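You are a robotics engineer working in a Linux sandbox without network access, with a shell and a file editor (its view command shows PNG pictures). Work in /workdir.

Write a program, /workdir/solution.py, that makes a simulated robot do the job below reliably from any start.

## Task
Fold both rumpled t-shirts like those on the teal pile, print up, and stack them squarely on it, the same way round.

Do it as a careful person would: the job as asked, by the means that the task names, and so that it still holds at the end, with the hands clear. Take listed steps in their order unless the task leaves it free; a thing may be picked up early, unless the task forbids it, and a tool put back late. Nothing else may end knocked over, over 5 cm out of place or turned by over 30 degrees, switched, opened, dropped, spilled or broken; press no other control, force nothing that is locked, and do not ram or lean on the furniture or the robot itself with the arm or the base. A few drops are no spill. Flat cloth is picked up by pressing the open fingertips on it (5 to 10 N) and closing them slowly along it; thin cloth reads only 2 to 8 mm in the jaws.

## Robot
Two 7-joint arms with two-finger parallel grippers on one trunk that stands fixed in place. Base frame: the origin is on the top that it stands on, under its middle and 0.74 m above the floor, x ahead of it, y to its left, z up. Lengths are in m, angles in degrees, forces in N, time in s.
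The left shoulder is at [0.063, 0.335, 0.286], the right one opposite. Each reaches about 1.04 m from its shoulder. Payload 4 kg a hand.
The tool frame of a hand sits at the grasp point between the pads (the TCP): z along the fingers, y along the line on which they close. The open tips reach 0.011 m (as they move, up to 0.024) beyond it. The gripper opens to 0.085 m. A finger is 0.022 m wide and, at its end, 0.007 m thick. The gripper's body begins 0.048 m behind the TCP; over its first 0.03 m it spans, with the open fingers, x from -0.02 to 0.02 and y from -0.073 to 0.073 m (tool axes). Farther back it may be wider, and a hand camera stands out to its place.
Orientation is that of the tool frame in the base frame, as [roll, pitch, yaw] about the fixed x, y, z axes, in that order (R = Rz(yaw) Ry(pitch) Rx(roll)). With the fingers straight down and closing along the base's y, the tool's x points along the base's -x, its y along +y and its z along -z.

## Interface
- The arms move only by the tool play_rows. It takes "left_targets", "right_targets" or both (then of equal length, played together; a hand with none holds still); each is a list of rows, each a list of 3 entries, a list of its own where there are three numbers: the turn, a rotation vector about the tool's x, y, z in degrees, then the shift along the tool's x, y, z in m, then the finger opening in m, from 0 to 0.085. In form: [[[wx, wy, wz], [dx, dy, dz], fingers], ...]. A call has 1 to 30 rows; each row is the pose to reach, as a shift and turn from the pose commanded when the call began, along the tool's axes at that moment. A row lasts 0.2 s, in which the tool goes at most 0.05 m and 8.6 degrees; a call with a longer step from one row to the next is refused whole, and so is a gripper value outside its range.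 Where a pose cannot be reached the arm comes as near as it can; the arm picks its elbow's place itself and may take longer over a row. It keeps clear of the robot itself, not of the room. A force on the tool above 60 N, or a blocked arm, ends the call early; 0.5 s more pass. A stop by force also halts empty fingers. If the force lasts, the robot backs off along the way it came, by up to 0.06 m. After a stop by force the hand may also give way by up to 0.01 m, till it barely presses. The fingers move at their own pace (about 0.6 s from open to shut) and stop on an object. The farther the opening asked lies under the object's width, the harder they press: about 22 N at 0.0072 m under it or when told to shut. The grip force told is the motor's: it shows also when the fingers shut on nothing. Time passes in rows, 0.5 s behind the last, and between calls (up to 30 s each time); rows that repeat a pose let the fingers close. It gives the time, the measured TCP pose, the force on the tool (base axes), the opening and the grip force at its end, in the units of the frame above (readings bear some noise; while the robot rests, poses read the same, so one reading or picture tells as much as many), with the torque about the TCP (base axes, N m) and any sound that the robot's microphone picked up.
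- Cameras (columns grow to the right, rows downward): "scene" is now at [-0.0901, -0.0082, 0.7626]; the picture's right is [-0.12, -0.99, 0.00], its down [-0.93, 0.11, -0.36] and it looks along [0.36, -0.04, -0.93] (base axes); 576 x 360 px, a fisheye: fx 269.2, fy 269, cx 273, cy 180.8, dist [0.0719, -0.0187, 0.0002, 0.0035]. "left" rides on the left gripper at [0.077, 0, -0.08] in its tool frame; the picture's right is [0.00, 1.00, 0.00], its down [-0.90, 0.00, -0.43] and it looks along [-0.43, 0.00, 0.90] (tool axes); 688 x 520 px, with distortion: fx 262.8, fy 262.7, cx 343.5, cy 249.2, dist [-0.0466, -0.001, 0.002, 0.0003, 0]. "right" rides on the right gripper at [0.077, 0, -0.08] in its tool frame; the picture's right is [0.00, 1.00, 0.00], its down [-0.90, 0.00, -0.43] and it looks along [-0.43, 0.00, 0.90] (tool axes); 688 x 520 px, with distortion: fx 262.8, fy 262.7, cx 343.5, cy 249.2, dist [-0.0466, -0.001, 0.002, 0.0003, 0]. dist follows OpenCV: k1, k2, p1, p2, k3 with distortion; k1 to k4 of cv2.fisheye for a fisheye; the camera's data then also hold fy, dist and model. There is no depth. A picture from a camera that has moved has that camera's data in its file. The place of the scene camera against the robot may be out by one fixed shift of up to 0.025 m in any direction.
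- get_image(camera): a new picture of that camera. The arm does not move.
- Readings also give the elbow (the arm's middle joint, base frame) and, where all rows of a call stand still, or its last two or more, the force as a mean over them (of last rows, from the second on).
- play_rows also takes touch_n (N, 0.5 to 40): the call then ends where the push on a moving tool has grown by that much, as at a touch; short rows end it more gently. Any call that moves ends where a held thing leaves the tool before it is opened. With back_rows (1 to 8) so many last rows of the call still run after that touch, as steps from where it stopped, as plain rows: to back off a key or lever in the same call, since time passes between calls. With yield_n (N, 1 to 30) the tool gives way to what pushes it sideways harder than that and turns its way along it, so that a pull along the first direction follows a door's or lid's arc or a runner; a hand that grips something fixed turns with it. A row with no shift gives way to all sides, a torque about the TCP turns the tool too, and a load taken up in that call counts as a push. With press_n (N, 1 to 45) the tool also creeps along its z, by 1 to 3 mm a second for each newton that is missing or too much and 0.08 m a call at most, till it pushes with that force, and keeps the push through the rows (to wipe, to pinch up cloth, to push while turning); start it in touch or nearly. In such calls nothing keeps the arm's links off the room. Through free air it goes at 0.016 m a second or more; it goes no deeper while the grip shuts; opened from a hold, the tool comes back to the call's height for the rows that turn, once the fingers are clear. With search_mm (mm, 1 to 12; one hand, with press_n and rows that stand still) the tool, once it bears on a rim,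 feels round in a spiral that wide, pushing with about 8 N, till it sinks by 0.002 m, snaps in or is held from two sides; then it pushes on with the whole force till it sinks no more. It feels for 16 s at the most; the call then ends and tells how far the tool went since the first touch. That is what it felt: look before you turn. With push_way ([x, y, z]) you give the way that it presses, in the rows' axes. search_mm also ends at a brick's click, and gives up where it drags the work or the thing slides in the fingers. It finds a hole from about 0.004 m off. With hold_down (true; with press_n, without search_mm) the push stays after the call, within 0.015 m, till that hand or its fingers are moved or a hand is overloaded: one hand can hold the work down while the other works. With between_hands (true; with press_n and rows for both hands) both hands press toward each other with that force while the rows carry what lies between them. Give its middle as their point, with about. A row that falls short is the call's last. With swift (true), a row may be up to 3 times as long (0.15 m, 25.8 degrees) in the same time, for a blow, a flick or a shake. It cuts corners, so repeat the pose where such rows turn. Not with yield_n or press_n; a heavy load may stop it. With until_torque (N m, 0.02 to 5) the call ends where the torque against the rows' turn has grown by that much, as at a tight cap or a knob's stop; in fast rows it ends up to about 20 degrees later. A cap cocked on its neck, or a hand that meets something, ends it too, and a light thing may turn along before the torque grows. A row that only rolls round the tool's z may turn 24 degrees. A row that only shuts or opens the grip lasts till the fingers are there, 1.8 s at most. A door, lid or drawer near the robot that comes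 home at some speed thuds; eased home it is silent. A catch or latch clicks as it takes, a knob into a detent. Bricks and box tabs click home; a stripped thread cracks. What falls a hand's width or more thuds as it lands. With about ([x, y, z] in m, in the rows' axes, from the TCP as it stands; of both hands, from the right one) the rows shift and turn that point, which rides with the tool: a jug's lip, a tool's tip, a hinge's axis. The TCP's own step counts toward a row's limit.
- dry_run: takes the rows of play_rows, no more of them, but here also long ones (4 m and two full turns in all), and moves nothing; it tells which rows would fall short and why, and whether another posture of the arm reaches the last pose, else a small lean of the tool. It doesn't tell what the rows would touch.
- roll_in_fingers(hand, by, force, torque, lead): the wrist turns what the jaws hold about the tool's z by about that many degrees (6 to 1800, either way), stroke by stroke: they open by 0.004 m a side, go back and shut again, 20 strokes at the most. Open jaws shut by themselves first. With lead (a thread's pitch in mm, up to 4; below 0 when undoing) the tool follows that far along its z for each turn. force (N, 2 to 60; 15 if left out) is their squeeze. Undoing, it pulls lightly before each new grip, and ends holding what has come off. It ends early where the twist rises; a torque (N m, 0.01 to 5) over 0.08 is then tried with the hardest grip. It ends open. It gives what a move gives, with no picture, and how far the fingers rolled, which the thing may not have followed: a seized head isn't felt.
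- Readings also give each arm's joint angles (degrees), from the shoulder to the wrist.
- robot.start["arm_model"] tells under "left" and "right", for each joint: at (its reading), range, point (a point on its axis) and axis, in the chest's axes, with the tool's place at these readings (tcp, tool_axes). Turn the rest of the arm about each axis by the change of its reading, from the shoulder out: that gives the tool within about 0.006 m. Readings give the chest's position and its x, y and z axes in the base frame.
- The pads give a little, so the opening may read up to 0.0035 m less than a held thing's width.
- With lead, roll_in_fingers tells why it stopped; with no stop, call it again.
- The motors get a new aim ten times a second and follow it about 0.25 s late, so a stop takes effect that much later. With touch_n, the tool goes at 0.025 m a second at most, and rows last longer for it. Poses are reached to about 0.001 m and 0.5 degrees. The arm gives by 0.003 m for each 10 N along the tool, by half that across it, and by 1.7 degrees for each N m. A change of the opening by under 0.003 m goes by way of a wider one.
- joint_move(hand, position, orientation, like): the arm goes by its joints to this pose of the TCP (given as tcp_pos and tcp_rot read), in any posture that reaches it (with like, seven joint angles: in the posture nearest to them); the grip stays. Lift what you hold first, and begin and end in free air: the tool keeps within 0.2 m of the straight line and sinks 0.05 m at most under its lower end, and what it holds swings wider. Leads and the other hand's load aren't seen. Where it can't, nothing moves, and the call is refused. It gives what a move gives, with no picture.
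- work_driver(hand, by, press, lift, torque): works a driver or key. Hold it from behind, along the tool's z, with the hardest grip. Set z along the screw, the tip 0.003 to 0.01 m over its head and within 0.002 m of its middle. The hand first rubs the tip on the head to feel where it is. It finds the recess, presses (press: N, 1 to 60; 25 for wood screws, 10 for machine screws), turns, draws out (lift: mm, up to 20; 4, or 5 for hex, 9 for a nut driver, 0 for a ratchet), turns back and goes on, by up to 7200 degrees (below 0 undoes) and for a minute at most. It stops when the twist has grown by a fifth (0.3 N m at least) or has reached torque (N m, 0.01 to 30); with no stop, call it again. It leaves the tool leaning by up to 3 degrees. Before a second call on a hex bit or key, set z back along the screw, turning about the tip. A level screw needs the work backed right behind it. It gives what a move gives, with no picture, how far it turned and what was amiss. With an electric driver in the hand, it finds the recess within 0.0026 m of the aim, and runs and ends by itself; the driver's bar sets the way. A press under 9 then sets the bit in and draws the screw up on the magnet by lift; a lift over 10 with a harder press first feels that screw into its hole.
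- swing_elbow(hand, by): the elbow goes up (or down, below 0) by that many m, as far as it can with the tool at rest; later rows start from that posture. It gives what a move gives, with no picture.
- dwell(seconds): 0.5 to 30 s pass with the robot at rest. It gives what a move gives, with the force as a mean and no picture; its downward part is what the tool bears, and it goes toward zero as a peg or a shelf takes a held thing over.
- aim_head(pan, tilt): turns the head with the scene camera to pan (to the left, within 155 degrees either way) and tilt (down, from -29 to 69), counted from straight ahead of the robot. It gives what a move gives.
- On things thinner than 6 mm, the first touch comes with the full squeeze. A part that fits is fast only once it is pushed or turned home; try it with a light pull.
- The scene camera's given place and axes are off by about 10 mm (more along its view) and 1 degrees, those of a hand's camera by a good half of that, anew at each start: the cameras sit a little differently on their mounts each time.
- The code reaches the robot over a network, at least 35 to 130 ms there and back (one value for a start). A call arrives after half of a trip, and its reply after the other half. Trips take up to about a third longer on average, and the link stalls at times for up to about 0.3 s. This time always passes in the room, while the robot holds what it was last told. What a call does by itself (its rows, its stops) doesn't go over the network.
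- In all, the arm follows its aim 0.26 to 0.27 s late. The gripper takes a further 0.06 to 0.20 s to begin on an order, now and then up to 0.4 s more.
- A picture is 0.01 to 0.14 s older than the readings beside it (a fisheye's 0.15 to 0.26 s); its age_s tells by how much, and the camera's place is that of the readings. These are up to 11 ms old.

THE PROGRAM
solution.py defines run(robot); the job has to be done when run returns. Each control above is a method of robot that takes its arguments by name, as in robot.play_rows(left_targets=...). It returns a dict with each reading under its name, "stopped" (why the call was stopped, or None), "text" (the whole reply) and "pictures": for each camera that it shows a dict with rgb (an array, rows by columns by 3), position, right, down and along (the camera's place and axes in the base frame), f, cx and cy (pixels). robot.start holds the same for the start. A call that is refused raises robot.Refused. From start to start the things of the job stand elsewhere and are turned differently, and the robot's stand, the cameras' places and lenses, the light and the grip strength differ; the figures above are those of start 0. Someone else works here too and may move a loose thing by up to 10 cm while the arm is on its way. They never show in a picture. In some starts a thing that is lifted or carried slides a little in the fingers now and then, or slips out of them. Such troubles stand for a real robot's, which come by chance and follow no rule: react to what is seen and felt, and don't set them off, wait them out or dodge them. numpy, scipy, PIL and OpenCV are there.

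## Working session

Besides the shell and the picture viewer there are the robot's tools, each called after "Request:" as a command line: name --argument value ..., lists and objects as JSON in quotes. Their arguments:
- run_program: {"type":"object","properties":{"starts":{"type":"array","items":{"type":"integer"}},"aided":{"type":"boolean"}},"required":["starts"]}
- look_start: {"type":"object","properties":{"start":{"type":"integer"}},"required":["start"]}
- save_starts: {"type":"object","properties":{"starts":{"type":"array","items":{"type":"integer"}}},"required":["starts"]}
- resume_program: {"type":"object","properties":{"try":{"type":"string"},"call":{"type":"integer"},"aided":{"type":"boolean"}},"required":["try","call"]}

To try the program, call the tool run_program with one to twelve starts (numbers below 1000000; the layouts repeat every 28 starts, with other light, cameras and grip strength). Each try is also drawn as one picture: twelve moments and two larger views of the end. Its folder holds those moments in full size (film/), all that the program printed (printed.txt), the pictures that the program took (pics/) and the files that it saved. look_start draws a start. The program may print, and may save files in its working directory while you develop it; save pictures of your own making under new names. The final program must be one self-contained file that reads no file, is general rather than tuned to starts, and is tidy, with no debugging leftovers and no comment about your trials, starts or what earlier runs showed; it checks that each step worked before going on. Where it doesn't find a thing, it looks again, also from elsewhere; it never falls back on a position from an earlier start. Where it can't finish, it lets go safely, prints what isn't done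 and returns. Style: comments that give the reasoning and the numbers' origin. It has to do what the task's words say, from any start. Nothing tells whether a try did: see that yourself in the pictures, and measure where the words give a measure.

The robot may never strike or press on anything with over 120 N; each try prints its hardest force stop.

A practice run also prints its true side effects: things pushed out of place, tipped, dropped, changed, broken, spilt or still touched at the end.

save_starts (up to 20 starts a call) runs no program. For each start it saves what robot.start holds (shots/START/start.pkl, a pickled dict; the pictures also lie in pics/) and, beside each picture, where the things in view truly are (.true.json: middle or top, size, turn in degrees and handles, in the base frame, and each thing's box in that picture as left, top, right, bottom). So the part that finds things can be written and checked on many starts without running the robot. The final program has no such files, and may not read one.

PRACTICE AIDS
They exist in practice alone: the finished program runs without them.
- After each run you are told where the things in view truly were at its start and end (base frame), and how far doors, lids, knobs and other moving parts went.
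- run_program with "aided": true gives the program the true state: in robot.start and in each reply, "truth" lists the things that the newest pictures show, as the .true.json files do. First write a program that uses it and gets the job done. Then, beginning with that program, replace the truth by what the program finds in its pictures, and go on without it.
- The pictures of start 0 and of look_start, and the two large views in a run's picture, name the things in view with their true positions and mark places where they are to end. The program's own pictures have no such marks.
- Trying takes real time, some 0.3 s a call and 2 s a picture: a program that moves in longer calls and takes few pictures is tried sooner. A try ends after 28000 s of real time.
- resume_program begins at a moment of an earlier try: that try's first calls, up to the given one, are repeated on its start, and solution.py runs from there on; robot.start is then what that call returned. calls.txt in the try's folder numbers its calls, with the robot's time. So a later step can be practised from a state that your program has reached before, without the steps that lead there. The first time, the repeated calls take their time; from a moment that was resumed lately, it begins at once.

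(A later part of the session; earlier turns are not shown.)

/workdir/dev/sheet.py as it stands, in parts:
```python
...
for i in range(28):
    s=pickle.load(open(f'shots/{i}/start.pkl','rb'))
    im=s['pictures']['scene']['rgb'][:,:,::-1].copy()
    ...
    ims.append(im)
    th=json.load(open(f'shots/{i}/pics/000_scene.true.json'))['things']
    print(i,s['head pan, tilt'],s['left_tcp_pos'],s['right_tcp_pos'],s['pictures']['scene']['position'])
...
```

View /workdir/dev/sheet0.png

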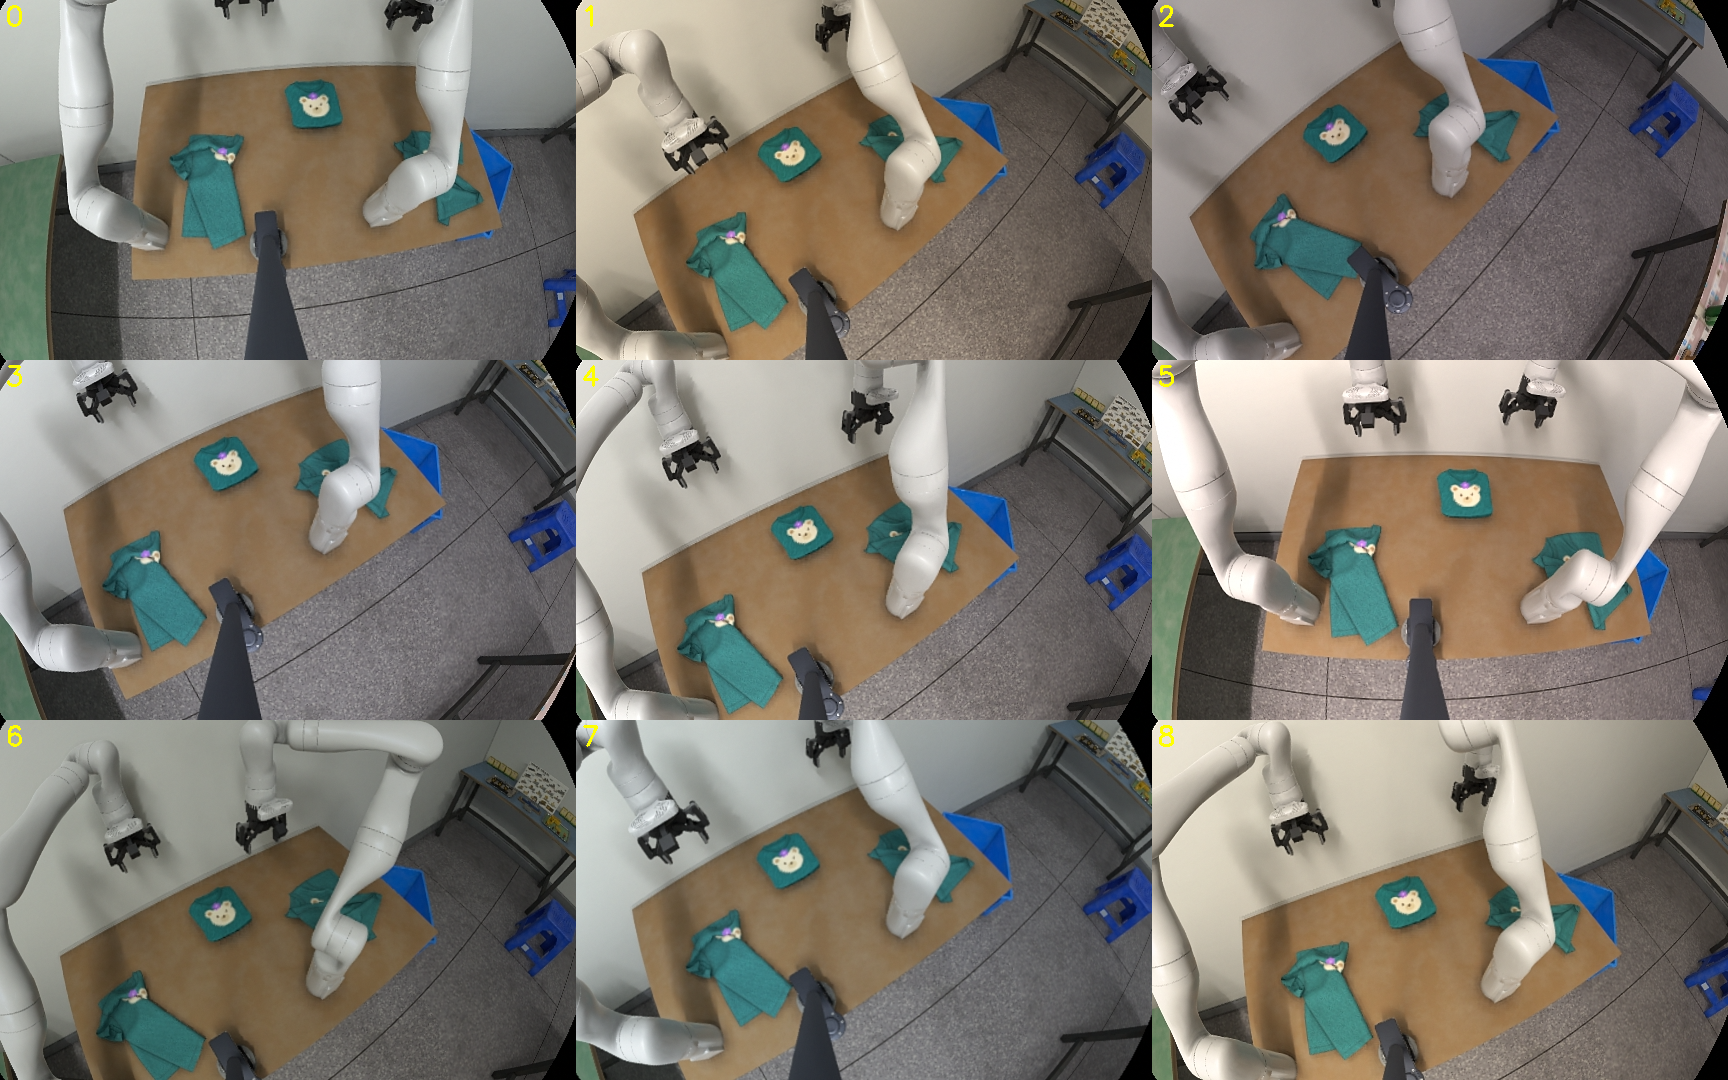

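```bash
cd /workdir; cat > dev/base.py <<'E'
import numpy as np, cv2, pickle, time
from scipy.spatial.transform import Rotation as Rot, Slerp

HANDS=('left','right')
def rpy(a): return Rot.from_euler('xyz',a,degrees=True)
def down(yaw=0.0,pitch=0.0,roll=0.0):
    return Rot.from_euler('z',yaw,degrees=True)*Rot.from_euler('y',pitch,degrees=True)*Rot.from_euler('x',roll,degrees=True)*rpy([180,0,180])

class Arms:
    def __init__(s,robot):
        s.robot=robot; s.last=robot.start
        s.grip={h:min(0.085,robot.start[h+'_gripper_width']) for h in HANDS}
        s.cmd={}
        s.sync()
    def sync(s,hands=HANDS):
        for h in hands: s.cmd[h]=(s.pos(h),s.rot(h))
    def pos(s,h): return np.array(s.last[h+'_tcp_pos'],float)
    def rot(s,h): return rpy(s.last[h+'_tcp_rot'])
    def play(s,paths,**kw):
        # paths: hand -> list of (p,R,grip)
        n=max(len(v) for v in paths.values())
        for k in range(0,n,30):
            args={}
            for h,v in paths.items():
                v=v+[v[-1]]*(n-len(v))
                p0,R0=s.cmd[h]
                args[h+'_targets']=[[ (R0.inv()*R).as_rotvec(degrees=True).tolist(), R0.inv().apply(p-p0).tolist(), float(g)] for p,R,g in v[k:k+30]]
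            s.last=s.robot.play_rows(**args,**kw)
            for h,v in paths.items():
                v=v+[v[-1]]*(n-len(v))
                p,R,g=v[k:k+30][-1]
                s.grip[h]=g
                if s.last['stopped'] or kw.get('press_n') or np.linalg.norm(s.pos(h)-p)>0.006: s.sync([h])
                else: s.cmd[h]=(np.array(p,float),R)
            if s.last['stopped']: break
        return s.last
    def line(s,h,p,R=None,g=None,step=0.045,n=None,frm=None):
        p0,R0=s.cmd[h] if frm is None else frm[:2]
        p=np.array(p,float); R=R0 if R is None else R
        g=s.grip[h] if g is None else g
        rv=(R0.inv()*R).as_rotvec()
        m=max(1,int(np.ceil(np.linalg.norm(p-p0)/step)),int(np.ceil(np.degrees(np.linalg.norm(rv))/8.0)))
        if n: m=max(m,n)
        return [(p0+(p-p0)*i/m,R0*Rot.from_rotvec(rv*i/m),g) for i in range(1,m+1)]
    def go(s,step=0.045,**t):
        n=max(len(s.line(h,*a,step=step)) for h,a in t.items())
        return s.play({h:s.line(h,*a,step=step,n=n) for h,a in t.items()})
E
cat > dev/e1.py <<'E'
def run(robot):
    a=Arms(robot); pics=[]
    def shot(c):
        r=robot.get_image(camera=c); pics.append((c,r['pictures'][c])); return r
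    t=time.time()
    r=a.go(left=([0.25,0.15,0.3],down(0,25)),right=([0.2,-0.58,0.3],down(0,25)))
    print(r['text'], r['pictures'].keys(), time.time()-t)
    print(shot('left')['text']);shot('right')
    r=a.go(left=([0.3,0.15,0.15],down(0,25)),right=([0.18,-0.58,0.2],down(0,25)))
    print(r['text'], time.time()-t)
    shot('left');shot('right')
    r=a.go(left=([0.45,-0.2,0.15],down(0,25)),right=([0.4,-0.65,0.25],down(0,0)))
    print(r['text'], time.time()-t)
    shot('left');shot('right')
    r=robot.aim_head(pan=-25,tilt=69); print(r['text'])
    shot('scene')
    pickle.dump(pics,open('pics.pkl','wb'))
E
cat dev/base.py dev/e1.py > solution.py
```

```text
(no output)
```

Request:
run_program --starts '[0]'

```text
start 0: the program ran to its end; ended at 10 s after 11 calls; force stops 0; side effects: none; picture: runs/004_start0/film.png
truly, at the start (base frame, m): teal t-shirt middle [0.218, 0.154, 0.009]; teal t-shirt middle [0.155, -0.59, 0.009]; folded teal t-shirt middle [0.443, -0.196, 0.03], turned -89.0 degrees; folded teal t-shirt middle [0.45, -0.202, 0.01], turned -91.0 degrees
truly, at the end (base frame, m): teal t-shirt middle [0.218, 0.154, 0.009]; teal t-shirt middle [0.155, -0.59, 0.009]; folded teal t-shirt middle [0.443, -0.196, 0.03], turned -89.0 degrees; folded teal t-shirt middle [0.45, -0.202, 0.01], turned -91.0 degrees
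852
left_finger_force: 0.1
left_joint angles: [10.7, 29.9, -20.6, 108.4, -2.9, 65.1, 151.1]
left_elbow: [0.2655, 0.2973, 0.6531]
right_tcp_pos: [0.181, -0.5779, 0.2017]
right_tcp_rot: [179.9, -25.1, 179.9]
right_wrist_force: [-0.6, 0.1, -0.2]
right_torque: [0.04, 0.0, -0.01]
right_gripper_width: 0.0855
right_finger_force: 0.0
right_joint angles: [-0.1, 23.5, 59.6, 116.5, 1.5, 64.4, -121.0]
right_elbow: [0.2329, -0.3395, 0.67]
left joints allow a turn about the tool's z of: [100.0, -360.0]
right joints allow a turn about the tool's z of: [140.0, -330.0]
chest position: [0.0001, 0.0001, 0.2856]
chest axes: [[1.0, 0.0, 0.0], [0.0, 1.0, 0.0], [0.0, 0.0, 1.0]]
head pan, tilt: [-6.7, 68.8] 6.053677558898926
t: 7.8
left_tcp_pos: [0.4403, -0.1771, 0.1499]
left_tcp_rot: [-179.9, -25.1, -180.0]
left_wrist_force: [-0.3, 0.5, 0.1]
left_torque: [0.02, 0.02, 0.0]
left_gripper_width: 0.0852
left_finger_force: 0.0
left_joint angles: [44.1, 77.3, -18.1, 4.1, -1.7, 115.5, 128.7]
left_elbow: [0.3599, 0.0512, 0.3806]
left hand out of reach, approached as far as the arm can: row 9 (row 9: joint 4, 6 at its end (1 is at the shoulder); short by 0.024 m and 0.0 degrees)
right_tcp_pos: [0.3997, -0.6505, 0.2517]
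right_tcp_rot: [179.9, -0.2, -179.9]
right_wrist_force: [-0.4, 0.0, -0.1]
right_torque: [0.01, -0.01, 0.02]
right_gripper_width: 0.0855
right_finger_force: 0.0
right_joint angles: [-12.0, 29.4, 49.7, 87.2, -22.8, 74.2, -115.5]
right_elbow: [0.2648, -0.3812, 0.6496]
left joints allow a turn about the tool's z of: [40.0, -300.0]
right joints allow a turn about the tool's z of: [90.0, -360.0]
chest position: [0.0001, 0.0001, 0.2856]
chest axes: [[1.0, 0.0, 0.0], [0.0, 1.0, 0.0], [0.0, 0.0, 1.0]]
head pan, tilt: [-6.7, 68.8] 10.779698371887207
t: 9.4
left_tcp_pos: [0.4405, -0.177, 0.1502]
left_tcp_rot: [-179.9, -25.1, -180.0]
left_wrist_force: [0.3, -0.4, -0.3]
left_torque: [-0.04, 0.01, -0.01]
left_gripper_width: 0.0852
left_finger_force: 0.1
left_joint angles: [44.1, 77.3, -18.1, 4.2, -1.7, 115.5, 128.7]
left_elbow: [0.3595, 0.0493, 0.3788]
right_tcp_pos: [0.3995, -0.6506, 0.2516]
right_tcp_rot: [179.9, -0.1, -179.9]
right_wrist_force: [0.0, -0.4, -0.3]
right_torque: [-0.03, 0.01, -0.04]
right_gripper_width: 0.0855
right_finger_force: 0.1
right_joint angles: [-12.1, 29.4, 49.7, 87.3, -22.8, 74.1, -115.5]
right_elbow: [0.2648, -0.3812, 0.6496]
chest position: [0.0001, 0.0001, 0.2856]
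chest axes: [[1.0, 0.0, 0.0], [0.0, 1.0, 0.0], [0.0, 0.0, 1.0]]
head pan, tilt: [-25.0, 68.8]
```

```bash
cd /workdir; ls runs/004_start0 runs/004_start0/*/; cat runs/004_start0/calls.txt | cut -c1-200; python3 -c "
import pickle,cv2,numpy as np
p=pickle.load(open('runs/004_start0/pics.pkl','rb'))
ims=[x[1]['rgb'][:,:,::-1] for x in p[:6]]
cv2.imwrite('dev/v.png',np.vstack([np.hstack(ims[0:6:2]),np.hstack(ims[1:6:2])]))
"
```

```text
runs/004_start0:
calls.txt
film
film.png
pics
pics.pkl
printed.txt
solution.py

runs/004_start0/film/:
00_0s.png
01_0s.png
02_8s.png
03_8s.png
04_8s.png
05_8s.png
06_9s.png
07_9s.png
08_9s.png
09_9s.png
10_10s.png
11_10s.png

runs/004_start0/pics/:
000_left.json
000_left.png
000_right.json
000_right.png
000_scene.json
000_scene.png
002_left.json
002_left.png
003_right.json
003_right.png
005_left.json
005_left.png
006_right.json
006_right.png
009_left.json
009_left.png
010_right.json
010_right.png
012_scene.json
012_scene.png
1 2.6 s play_rows
2 2.7 s get_image
3 2.8 s get_image
4 4.5 s play_rows
5 4.5 s get_image
6 4.7 s get_image
7 7.8 s play_rows
8 7.9 s get_image
9 8.0 s get_image
10 9.4 s aim_head
11 9.5 s get_image
```

View /workdir/dev/v.png

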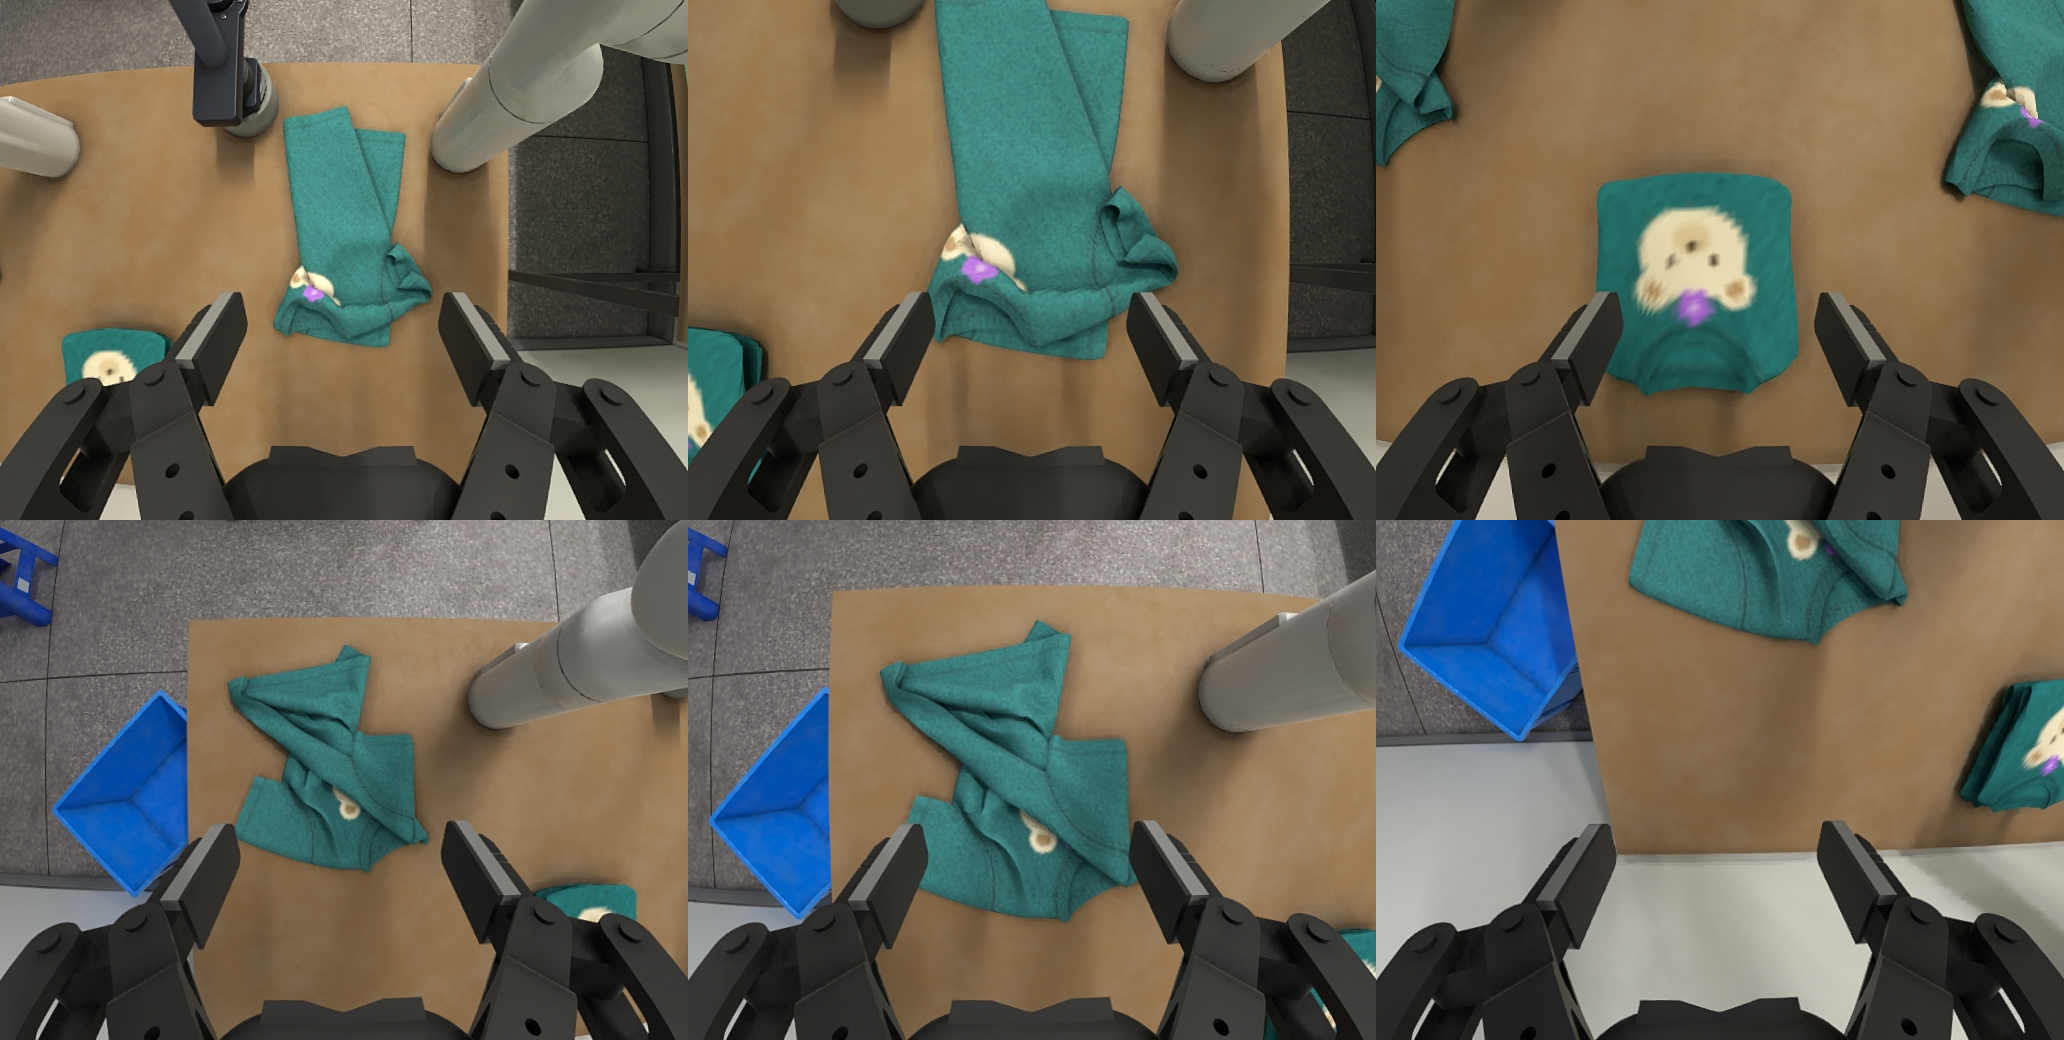

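View /workdir/runs/004_start0/film.png

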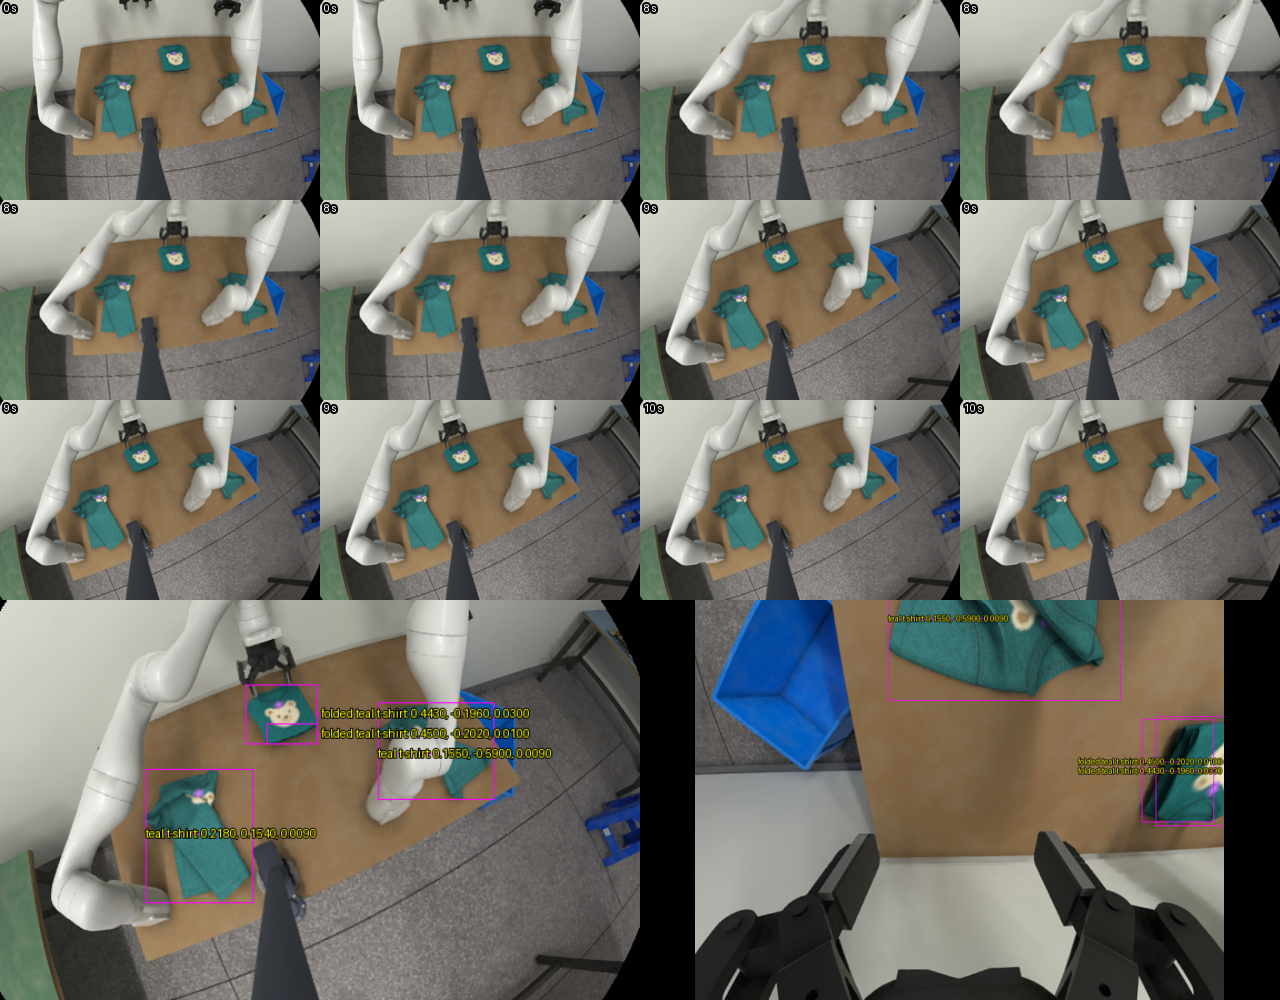

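```bash
cd /workdir; cat > dev/cam.py <<'E'
import numpy as np, cv2
def project(cam,P):
    P=np.asarray(P,float)-cam['position']
    x,y,z=P@cam['right'],P@cam['down'],P@cam['along']
    d=cam['dist']; zz=np.maximum(z,1e-6)
    a,b=x/zz,y/zz; r2=a*a+b*b
    if cam['model']=='fisheye':
        r=np.sqrt(r2)+1e-12; t=np.arctan(r); t2=t*t
        k=t*(1+t2*(d[0]+t2*(d[1]+t2*(d[2]+t2*d[3]))))/r
        u,v=a*k,b*k; ok=z>0.01
    else:
        k=1+r2*(d[0]+r2*(d[1]+r2*d[4]))
        u=a*k+2*d[2]*a*b+d[3]*(r2+2*a*a); v=b*k+d[2]*(r2+2*b*b)+2*d[3]*a*b
        ok=(z>0.01)&(r2<4.5)
    return np.where(ok,cam['cx']+cam['f']*u,-1e4),np.where(ok,cam['cy']+cam['fy']*v,-1e4)
def ortho(cam,x0,x1,y0,y1,res=0.001,z=0.005):
    xs=np.arange(x1,x0,-res); ys=np.arange(y1,y0,-res)
    X,Y=np.meshgrid(xs,ys,indexing='ij')
    u,v=project(cam,np.stack([X,Y,np.full_like(X,z)],-1))
    return cv2.remap(cam['rgb'],u.astype('f4'),v.astype('f4'),cv2.INTER_CUBIC)
def grid(im,x0,x1,y0,y1,res=0.001,step=0.05):
    im=np.ascontiguousarray(im[:,:,::-1])
    for x in np.arange(np.ceil(x0/step)*step,x1,step):
        r=int(round((x1-x)/res)); cv2.putText(im,f'{x:.2f}',(0,r+4),0,0.35,(0,255,255),1)
        for y in np.arange(np.ceil(y0/step)*step,y1,step):
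            cv2.drawMarker(im,(int(round((y1-y)/res)),r),(0,255,255),0,4)
    for y in np.arange(np.ceil(y0/step)*step,y1,step):
        cv2.putText(im,f'{y:.2f}',(int((y1-y)/res)-14,10),0,0.35,(0,255,255),1)
    return im
E
python3 - <<'E'
import sys; sys.path.insert(0,'dev')
from cam import *; import pickle
p=pickle.load(open('runs/004_start0/pics.pkl','rb'))
r=0.0006
b1=(-0.04,0.44,-0.04,0.36); b2=(-0.06,0.42,-0.8,-0.4); b3=(0.25,0.73,-0.35,-0.05)
a=grid(ortho(p[0][1],*b1,r,0.01),*b1,r); b=grid(ortho(p[1][1],*b2,r,0.01),*b2,r); c=grid(ortho(p[4][1],*b3,r,0.04),*b3,r)
cv2.imwrite('dev/v.png',np.hstack([a[:800],b[:800],c[:800]]))
E
```

```text
(no output)
```

View /workdir/dev/v.png

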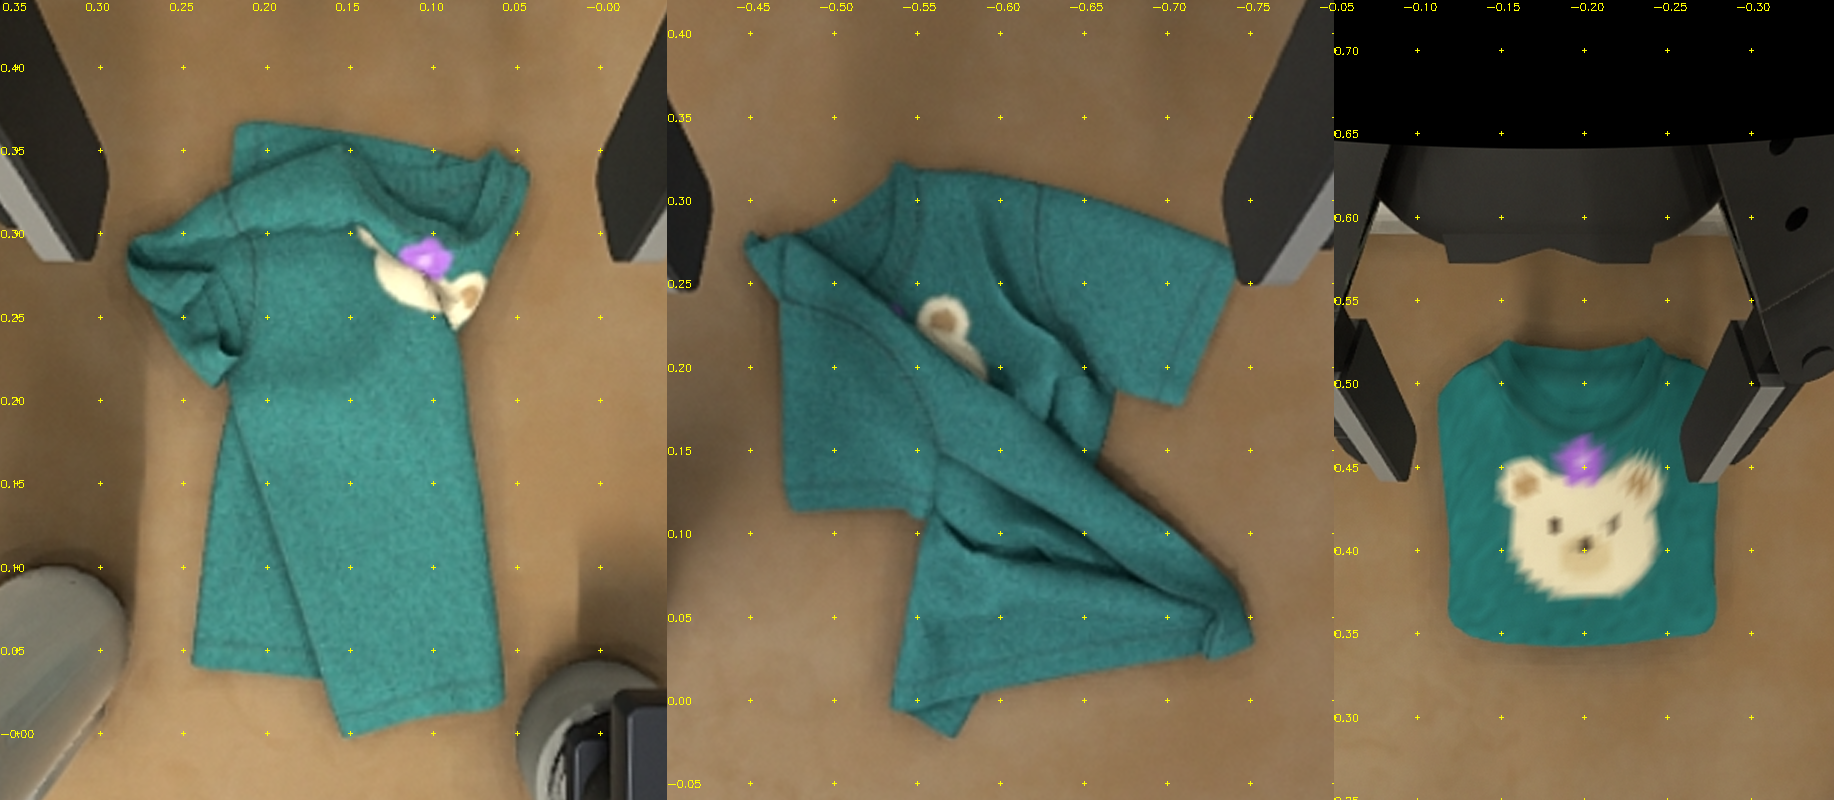

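```bash
cd /workdir; cat >> dev/base.py <<'E'

T0=time.time()
def brief(a,tag,hands=HANDS):
    r=a.last
    s=f"{tag}: t={r['t']} real={time.time()-T0:.0f} stop={r['stopped']}"
    for h in hands: s+=f" | {h[0]} {np.round(r[h+'_tcp_pos'],3).tolist()} F{r[h+'_wrist_force']} w={r[h+'_gripper_width']} g={r[h+'_finger_force']}"
    for l in r['text'].split('\n'):
        if not any(l.startswith(k) for k in ('t:','left_','right_','chest','head','left joints','right joints')): s+='\n     '+l[:200]
    print(s)
PICS=[]
def shot(a,c):
    r=a.robot.get_image(camera=c); PICS.append((c,r['pictures'][c])); pickle.dump(PICS,open('pics.pkl','wb')); return r['pictures'][c]
def pinch(a,t,opening=0.04,press=7):
    # t: hand -> (xy,R)
    a.go(**{h:([*xy,0.06],R,opening) for h,(xy,R) in t.items()})
    for h,(xy,R) in t.items():
        a.play({h:a.line(h,[*xy,0.035])})
        a.play({h:a.line(h,[*xy,0.005],step=0.005)},touch_n=3); brief(a,'touch',[h])
        p,R=a.cmd[h]
        a.play({h:[(p,R,opening)]*3+[(p,R,g) for g in np.linspace(opening,0,9)[1:]]+[(p,R,0)]*2},press_n=press); brief(a,'pinch',[h])
E
cat > dev/e1.py <<'E'
def run(robot):
    a=Arms(robot)
    robot.aim_head(pan=10,tilt=55)
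    a.go(left=([0.33,0.15,0.2],down(0)),right=([0.35,-0.3,0.25],down(0)))
    pinch(a,{'left':([0.325,0.17],down(0))})
    shot(a,'left')
    a.go(left=([0.33,0.17,0.1],)); brief(a,'lift'); shot(a,'left')
    a.go(left=([0.36,0.12,0.47],)); brief(a,'lift'); shot(a,'scene')
    a.go(right=([0.36,-0.25,0.25],down(90,-60))); brief(a,'look'); shot(a,'right'); shot(a,'left')
    a.go(left=([0.2,0.1,0.4],))
    a.go(left=([0.5,0.15,0.05],)); brief(a,'lay')
    a.go(left=([0.5,0.15,0.04],None,0.05)); 
    a.go(left=([0.4,0.15,0.3],down(0,25)));shot(a,'left'); brief(a,'end')
E
cat dev/base.py dev/e1.py > solution.py; cat > dev/show.py <<'E'
import sys,pickle,cv2,numpy as np,glob,os
d=sys.argv[1] if len(sys.argv)>1 and sys.argv[1]!='-' else sorted(glob.glob('runs/*'))[-1]
p=pickle.load(open(d+'/pics.pkl','rb'))
idx=eval(sys.argv[2]) if len(sys.argv)>2 else range(len(p))
cols=int(sys.argv[3]) if len(sys.argv)>3 else 3
W=int(sys.argv[4]) if len(sys.argv)>4 else 480; H=W*3//4
ims=[]
for i in idx:
    im=p[i][1]['rgb'][:,:,::-1]; k=min(W/im.shape[1],H/im.shape[0]); im=cv2.resize(im,None,fx=k,fy=k,interpolation=cv2.INTER_AREA)
    o=np.zeros((H,W,3),'u1'); o[:im.shape[0],:im.shape[1]]=im[:H,:W]; cv2.putText(o,f'{i} {p[i][0]}',(4,16),0,0.55,(0,255,255),1); ims.append(o)
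while len(ims)%cols: ims.append(np.zeros((H,W,3),'u1'))
cv2.imwrite('dev/v.png',np.vstack([np.hstack(ims[r:r+cols]) for r in range(0,len(ims),cols)]))
print(d,len(p))
E
```

```text
(no output)
```

Request:
run_program --starts '[0]'

```text
start 0: the program ran to its end; ended at 35 s after 19 calls; force stops 0; side effects: none; picture: runs/005_start0/film.png
truly, at the start (base frame, m): teal t-shirt middle [0.218, 0.154, 0.009]; teal t-shirt middle [0.155, -0.59, 0.009]; folded teal t-shirt middle [0.443, -0.196, 0.03], turned -89.0 degrees; folded teal t-shirt middle [0.45, -0.202, 0.01], turned -91.0 degrees
truly, at the end (base frame, m): teal t-shirt middle [0.391, 0.127, 0.016]; teal t-shirt middle [0.155, -0.59, 0.009]; folded teal t-shirt middle [0.443, -0.196, 0.03], turned -89.0 degrees; folded teal t-shirt middle [0.45, -0.202, 0.01], turned -91.0 degrees
touch: t=7.6 real=28 stop=stopped in row 4 (left hand): the force on the tool changed by as much as was asked; the commanded pose now lies on the row's line, as far along as the tool got | l [0.325, 0.172, 0.028] F[-0.3, 0.0, 3.2] w=0.0405 g=0.0
     stopped in row 4 (left hand): the force on the tool changed by as much as was asked; the commanded pose now lies on the row's line, as far along as the tool got
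pinch: t=16.8 real=129 stop=None | l [0.324, 0.171, 0.029] F[0.9, -0.9, 8.2] w=0.0082 g=9.0
lift: t=18.0 real=152 stop=None | l [0.33, 0.169, 0.098] F[-0.2, 0.0, -1.0] w=0.0071 g=7.4 | r [0.35, -0.298, 0.25] F[0.0, -0.3, -0.4] w=0.0855 g=0.1
lift: t=20.5 real=192 stop=None | l [0.363, 0.119, 0.466] F[0.2, -0.2, -0.2] w=0.0071 g=7.7 | r [0.35, -0.298, 0.25] F[0.3, -1.1, 0.0] w=0.0855 g=0.1
look: t=24.4 real=227 stop=None | l [0.363, 0.118, 0.466] F[0.5, 0.4, -0.6] w=0.0071 g=7.1 | r [0.36, -0.248, 0.251] F[-0.5, 0.4, -0.5] w=0.0855 g=0.1
lay: t=30.4 real=289 stop=None | l [0.499, 0.149, 0.046] F[-0.6, 0.6, 0.2] w=0.0071 g=7.2 | r [0.36, -0.248, 0.25] F[0.4, -0.3, -0.2] w=0.0855 g=0.0
end: t=34.6 real=315 stop=None | l [0.399, 0.149, 0.298] F[-0.5, -0.1, -0.3] w=0.0497 g=0.0 | r [0.36, -0.248, 0.25] F[-1.3, -0.6, -0.6] w=0.0855 g=0.1
```

```bash
cd /workdir; python3 dev/show.py; cat $(ls -d runs/* | tail -1)/printed.txt
```

```text
runs/005_start0 6
touch: t=7.6 real=28 stop=stopped in row 4 (left hand): the force on the tool changed by as much as was asked; the commanded pose now lies on the row's line, as far along as the tool got | l [0.325, 0.172, 0.028] F[-0.3, 0.0, 3.2] w=0.0405 g=0.0
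     stopped in row 4 (left hand): the force on the tool changed by as much as was asked; the commanded pose now lies on the row's line, as far along as the tool got
pinch: t=16.8 real=129 stop=None | l [0.324, 0.171, 0.029] F[0.9, -0.9, 8.2] w=0.0082 g=9.0
lift: t=18.0 real=152 stop=None | l [0.33, 0.169, 0.098] F[-0.2, 0.0, -1.0] w=0.0071 g=7.4 | r [0.35, -0.298, 0.25] F[0.0, -0.3, -0.4] w=0.0855 g=0.1
lift: t=20.5 real=192 stop=None | l [0.363, 0.119, 0.466] F[0.2, -0.2, -0.2] w=0.0071 g=7.7 | r [0.35, -0.298, 0.25] F[0.3, -1.1, 0.0] w=0.0855 g=0.1
look: t=24.4 real=227 stop=None | l [0.363, 0.118, 0.466] F[0.5, 0.4, -0.6] w=0.0071 g=7.1 | r [0.36, -0.248, 0.251] F[-0.5, 0.4, -0.5] w=0.0855 g=0.1
lay: t=30.4 real=289 stop=None | l [0.499, 0.149, 0.046] F[-0.6, 0.6, 0.2] w=0.0071 g=7.2 | r [0.36, -0.248, 0.25] F[0.4, -0.3, -0.2] w=0.0855 g=0.0
end: t=34.6 real=315 stop=None | l [0.399, 0.149, 0.298] F[-0.5, -0.1, -0.3] w=0.0497 g=0.0 | r [0.36, -0.248, 0.25] F[-1.3, -0.6, -0.6] w=0.0855 g=0.1
```

View /workdir/dev/v.png

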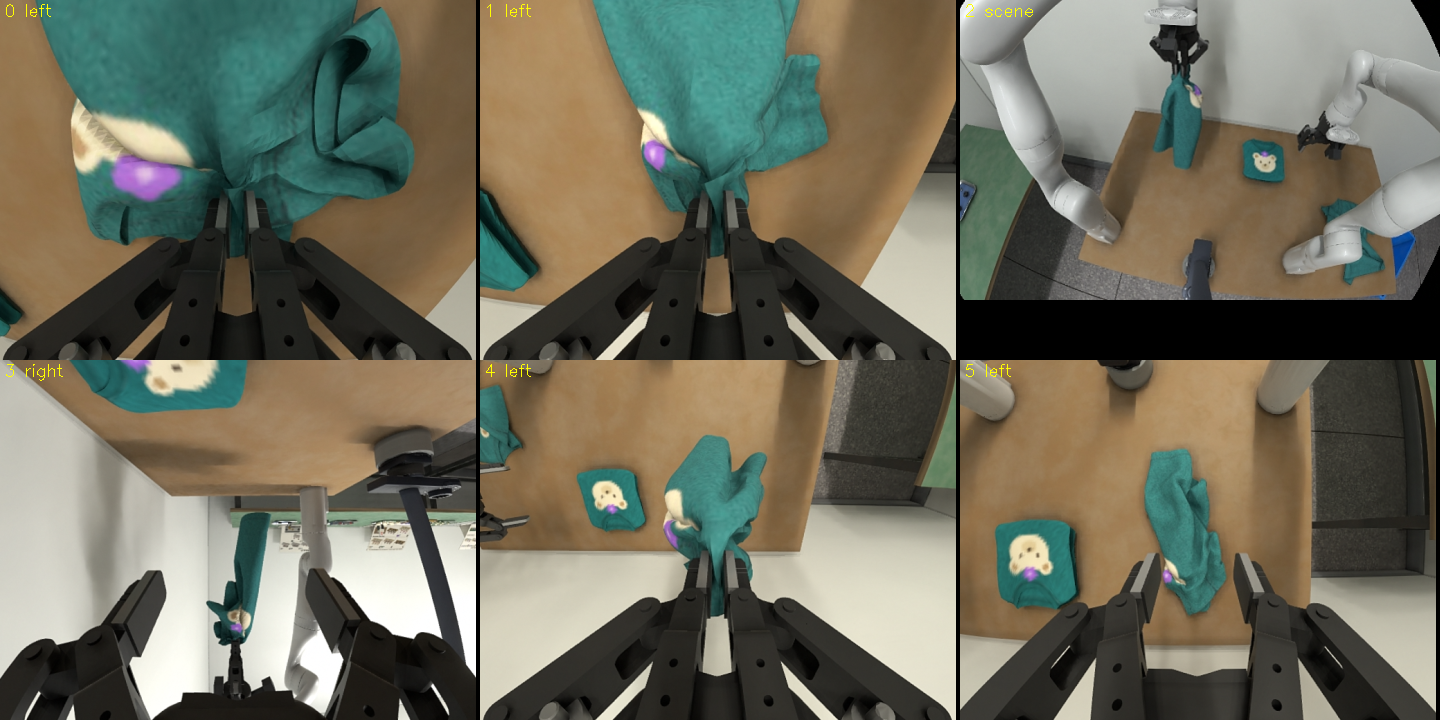

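```bash
cd /workdir; cat > dev/mktab.py <<'E'
import pickle,json,numpy as np
def corners(i,k):
    th=json.load(open(f'shots/{i}/pics/000_scene.true.json'))['things'][k]
    return np.array(th['corners']),np.array(th['centre'])
tab={}
for i in range(28):
    s=pickle.load(open(f'shots/{i}/start.pkl','rb')); out=[]
    for k in (0,1):
        c0,m0=corners(0,k); c,m=corners(i,k); best=None
        for r in range(4):
            cc=np.roll(c,r,0); A=c0[:,:2]-m0[:2];B=cc[:,:2]-m[:2]
            th=np.arctan2((A[:,0]*B[:,1]-A[:,1]*B[:,0]).sum(),(A*B).sum())
            R=np.array([[np.cos(th),-np.sin(th)],[np.sin(th),np.cos(th)]]); e=np.abs(A@R.T-B).max()
            if best is None or e<best[0]: best=(e,th)
        out.append((round(float(np.degrees(best[1])),1),*m[:2].tolist()))
    tab[i]=(s['left_tcp_pos']+s['right_tcp_pos'],out)
    print(i,out,end='; ')
open('dev/tab.py','w').write('TAB='+repr(tab)+'''
def which(robot):
    v=np.array(robot.start['left_tcp_pos']+robot.start['right_tcp_pos'])
    return min(TAB,key=lambda i:np.abs(v-TAB[i][0]).max())
def tf(i,k,p):
    th,x,y=TAB[i][1][k]; _,x0,y0=TAB[0][1][k]; t=np.radians(th)
    R=np.array([[np.cos(t),-np.sin(t)],[np.sin(t),np.cos(t)]])
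    return R@(np.array(p)-[x0,y0])+[x,y]
''')
E
python3 dev/mktab.py
python3 - <<'E'
s=open('dev/base.py').read()
i=s.index('def pinch')
s=s[:i]+'''def pinch(a,t,opening=0.04,press=7,steps=4,z=0.032):
    # t: hand -> (xy,R)
    a.go(**{h:([*xy,0.07],R,opening) for h,(xy,R) in t.items()})
    a.go(**{h:([*xy,z],R,opening) for h,(xy,R) in t.items()}); brief(a,'down',t)
    rows={}
    for h in t:
        p,R=a.cmd[h]
        rows[h]=[(p,R,opening)]*3+[(p+[0.0005*(k%2),0,0],R,g) for k,g in enumerate(np.linspace(opening,0,steps+1)[1:])]+[(p,R,0)]*1
    a.play(rows,press_n=press); brief(a,'pinch',t)
'''
open('dev/base.py','w').write(s)
E
cat > dev/e1.py <<'E'
def run(robot):
    a=Arms(robot); i=which(robot); th=TAB[i][1][0][0]; print('start',i)
    robot.aim_head(pan=10,tilt=55)
    V={0:((0.265,0.262),(0.357,0.205)),1:((0.265,0.262),(0.357,0.205)),8:((0.32,0.215),(0.33,0.06)),16:((0.265,0.262),(0.33,0.06))}[i]
    L,R=tf(i,0,V[0]),tf(i,0,V[1])
    d=L-R; yaw=np.degrees(np.arctan2(d[1],d[0]))-90
    RL,RR=down(yaw,0,-20),down(yaw,0,20)
    if i==1: RL,RR=down(yaw+90,20,0),down(yaw-90,20,0)
    a.go(left=([*L,0.15],RL),right=([*R,0.15],RR)); brief(a,'over')
    pinch(a,{'left':(L,RL),'right':(R,RR)},opening=0.03)
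    shot(a,'left');shot(a,'right')
    a.go(left=([*L,0.15],),right=([*R,0.15],)); brief(a,'lift')
    w={0:0.21,1:0.21,8:0.08,16:0.13}[i]
    a.go(left=([0.33,0.1+w,0.42],RL if i==1 else down(0,0,-20)),right=([0.33,0.1-w,0.42],RR if i==1 else down(0,0,20))); brief(a,'up'); shot(a,'scene')
    for k in range(3):
        w+=0.01
        a.go(left=([0.33,0.1+w,0.42],),right=([0.33,0.1-w,0.42],)); brief(a,'stretch')
        if a.last['right_wrist_force'][1]-a.last['left_wrist_force'][1]>5: break
    shot(a,'scene')
    a.go(left=([0.22,0.14+w,0.36],),right=([0.22,0.14-w,0.36],))
    a.go(left=([0.52,0.14+w,0.045],),right=([0.52,0.14-w,0.045],)); brief(a,'lay')
    a.go(left=([0.52,0.14+w,0.04],None,0.05),right=([0.52,0.14-w,0.04],None,0.05))
    a.go(left=([0.42,0.15,0.3],down(0,25)),right=([0.42,-0.3,0.3],down(0)));shot(a,'left');shot(a,'scene'); brief(a,'end')
E
cat dev/base.py dev/tab.py dev/e1.py > solution.py
```

```text
0 [(0.0, 0.218, 0.154), (0.0, 0.155, -0.59)]; 1 [(-4.3, 0.234, 0.151), (1.4, 0.213, -0.562)]; 2 [(18.6, 0.246, 0.122), (7.3, 0.145, -0.534)]; 3 [(6.1, 0.197, 0.192), (21.5, 0.186, -0.525)]; 4 [(8.4, 0.214, 0.194), (23.9, 0.212, -0.519)]; 5 [(14.3, 0.172, 0.197), (20.9, 0.147, -0.52)]; 6 [(19.4, 0.245, 0.189), (18.4, 0.243, -0.555)]; 7 [(10.0, 0.232, 0.163), (1.2, 0.197, -0.535)]; 8 [(-1.0, 0.248, 0.141), (24.5, 0.207, -0.59)]; 9 [(14.7, 0.143, 0.201), (-6.1, 0.124, -0.584)]; 10 [(24.1, 0.181, 0.19), (23.0, 0.216, -0.547)]; 11 [(6.4, 0.244, 0.131), (25.4, 0.188, -0.581)]; 12 [(7.3, 0.26, 0.193), (26.3, 0.241, -0.545)]; 13 [(9.3, 0.227, 0.201), (18.1, 0.201, -0.51)]; 14 [(12.4, 0.229, 0.203), (19.0, 0.158, -0.559)]; 15 [(38.5, 0.208, 0.198), (17.1, 0.198, -0.513)]; 16 [(-4.8, 0.202, 0.123), (8.5, 0.148, -0.538)]; 17 [(38.7, 0.244, 0.206), (-3.4, 0.249,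 -0.577)]; 18 [(19.3, 0.247, 0.168), (1.1, 0.163, -0.587)]; 19 [(35.3, 0.193, 0.213), (12.8, 0.156, -0.511)]; 20 [(18.4, 0.242, 0.206), (4.1, 0.217, -0.566)]; 21 [(16.0, 0.243, 0.21), (23.5, 0.161, -0.544)]; 22 [(23.3, 0.228, 0.166), (-1.2, 0.241, -0.592)]; 23 [(15.6, 0.213, 0.174), (-7.9, 0.219, -0.564)]; 24 [(28.8, 0.187, 0.213), (10.4, 0.184, -0.611)]; 25 [(11.0, 0.252, 0.209), (25.9, 0.179, -0.592)]; 26 [(31.0, 0.228, 0.173), (6.0, 0.146, -0.528)]; 27 [(18.7, 0.204, 0.193), (10.2, 0.224, -0.562)]; 
```

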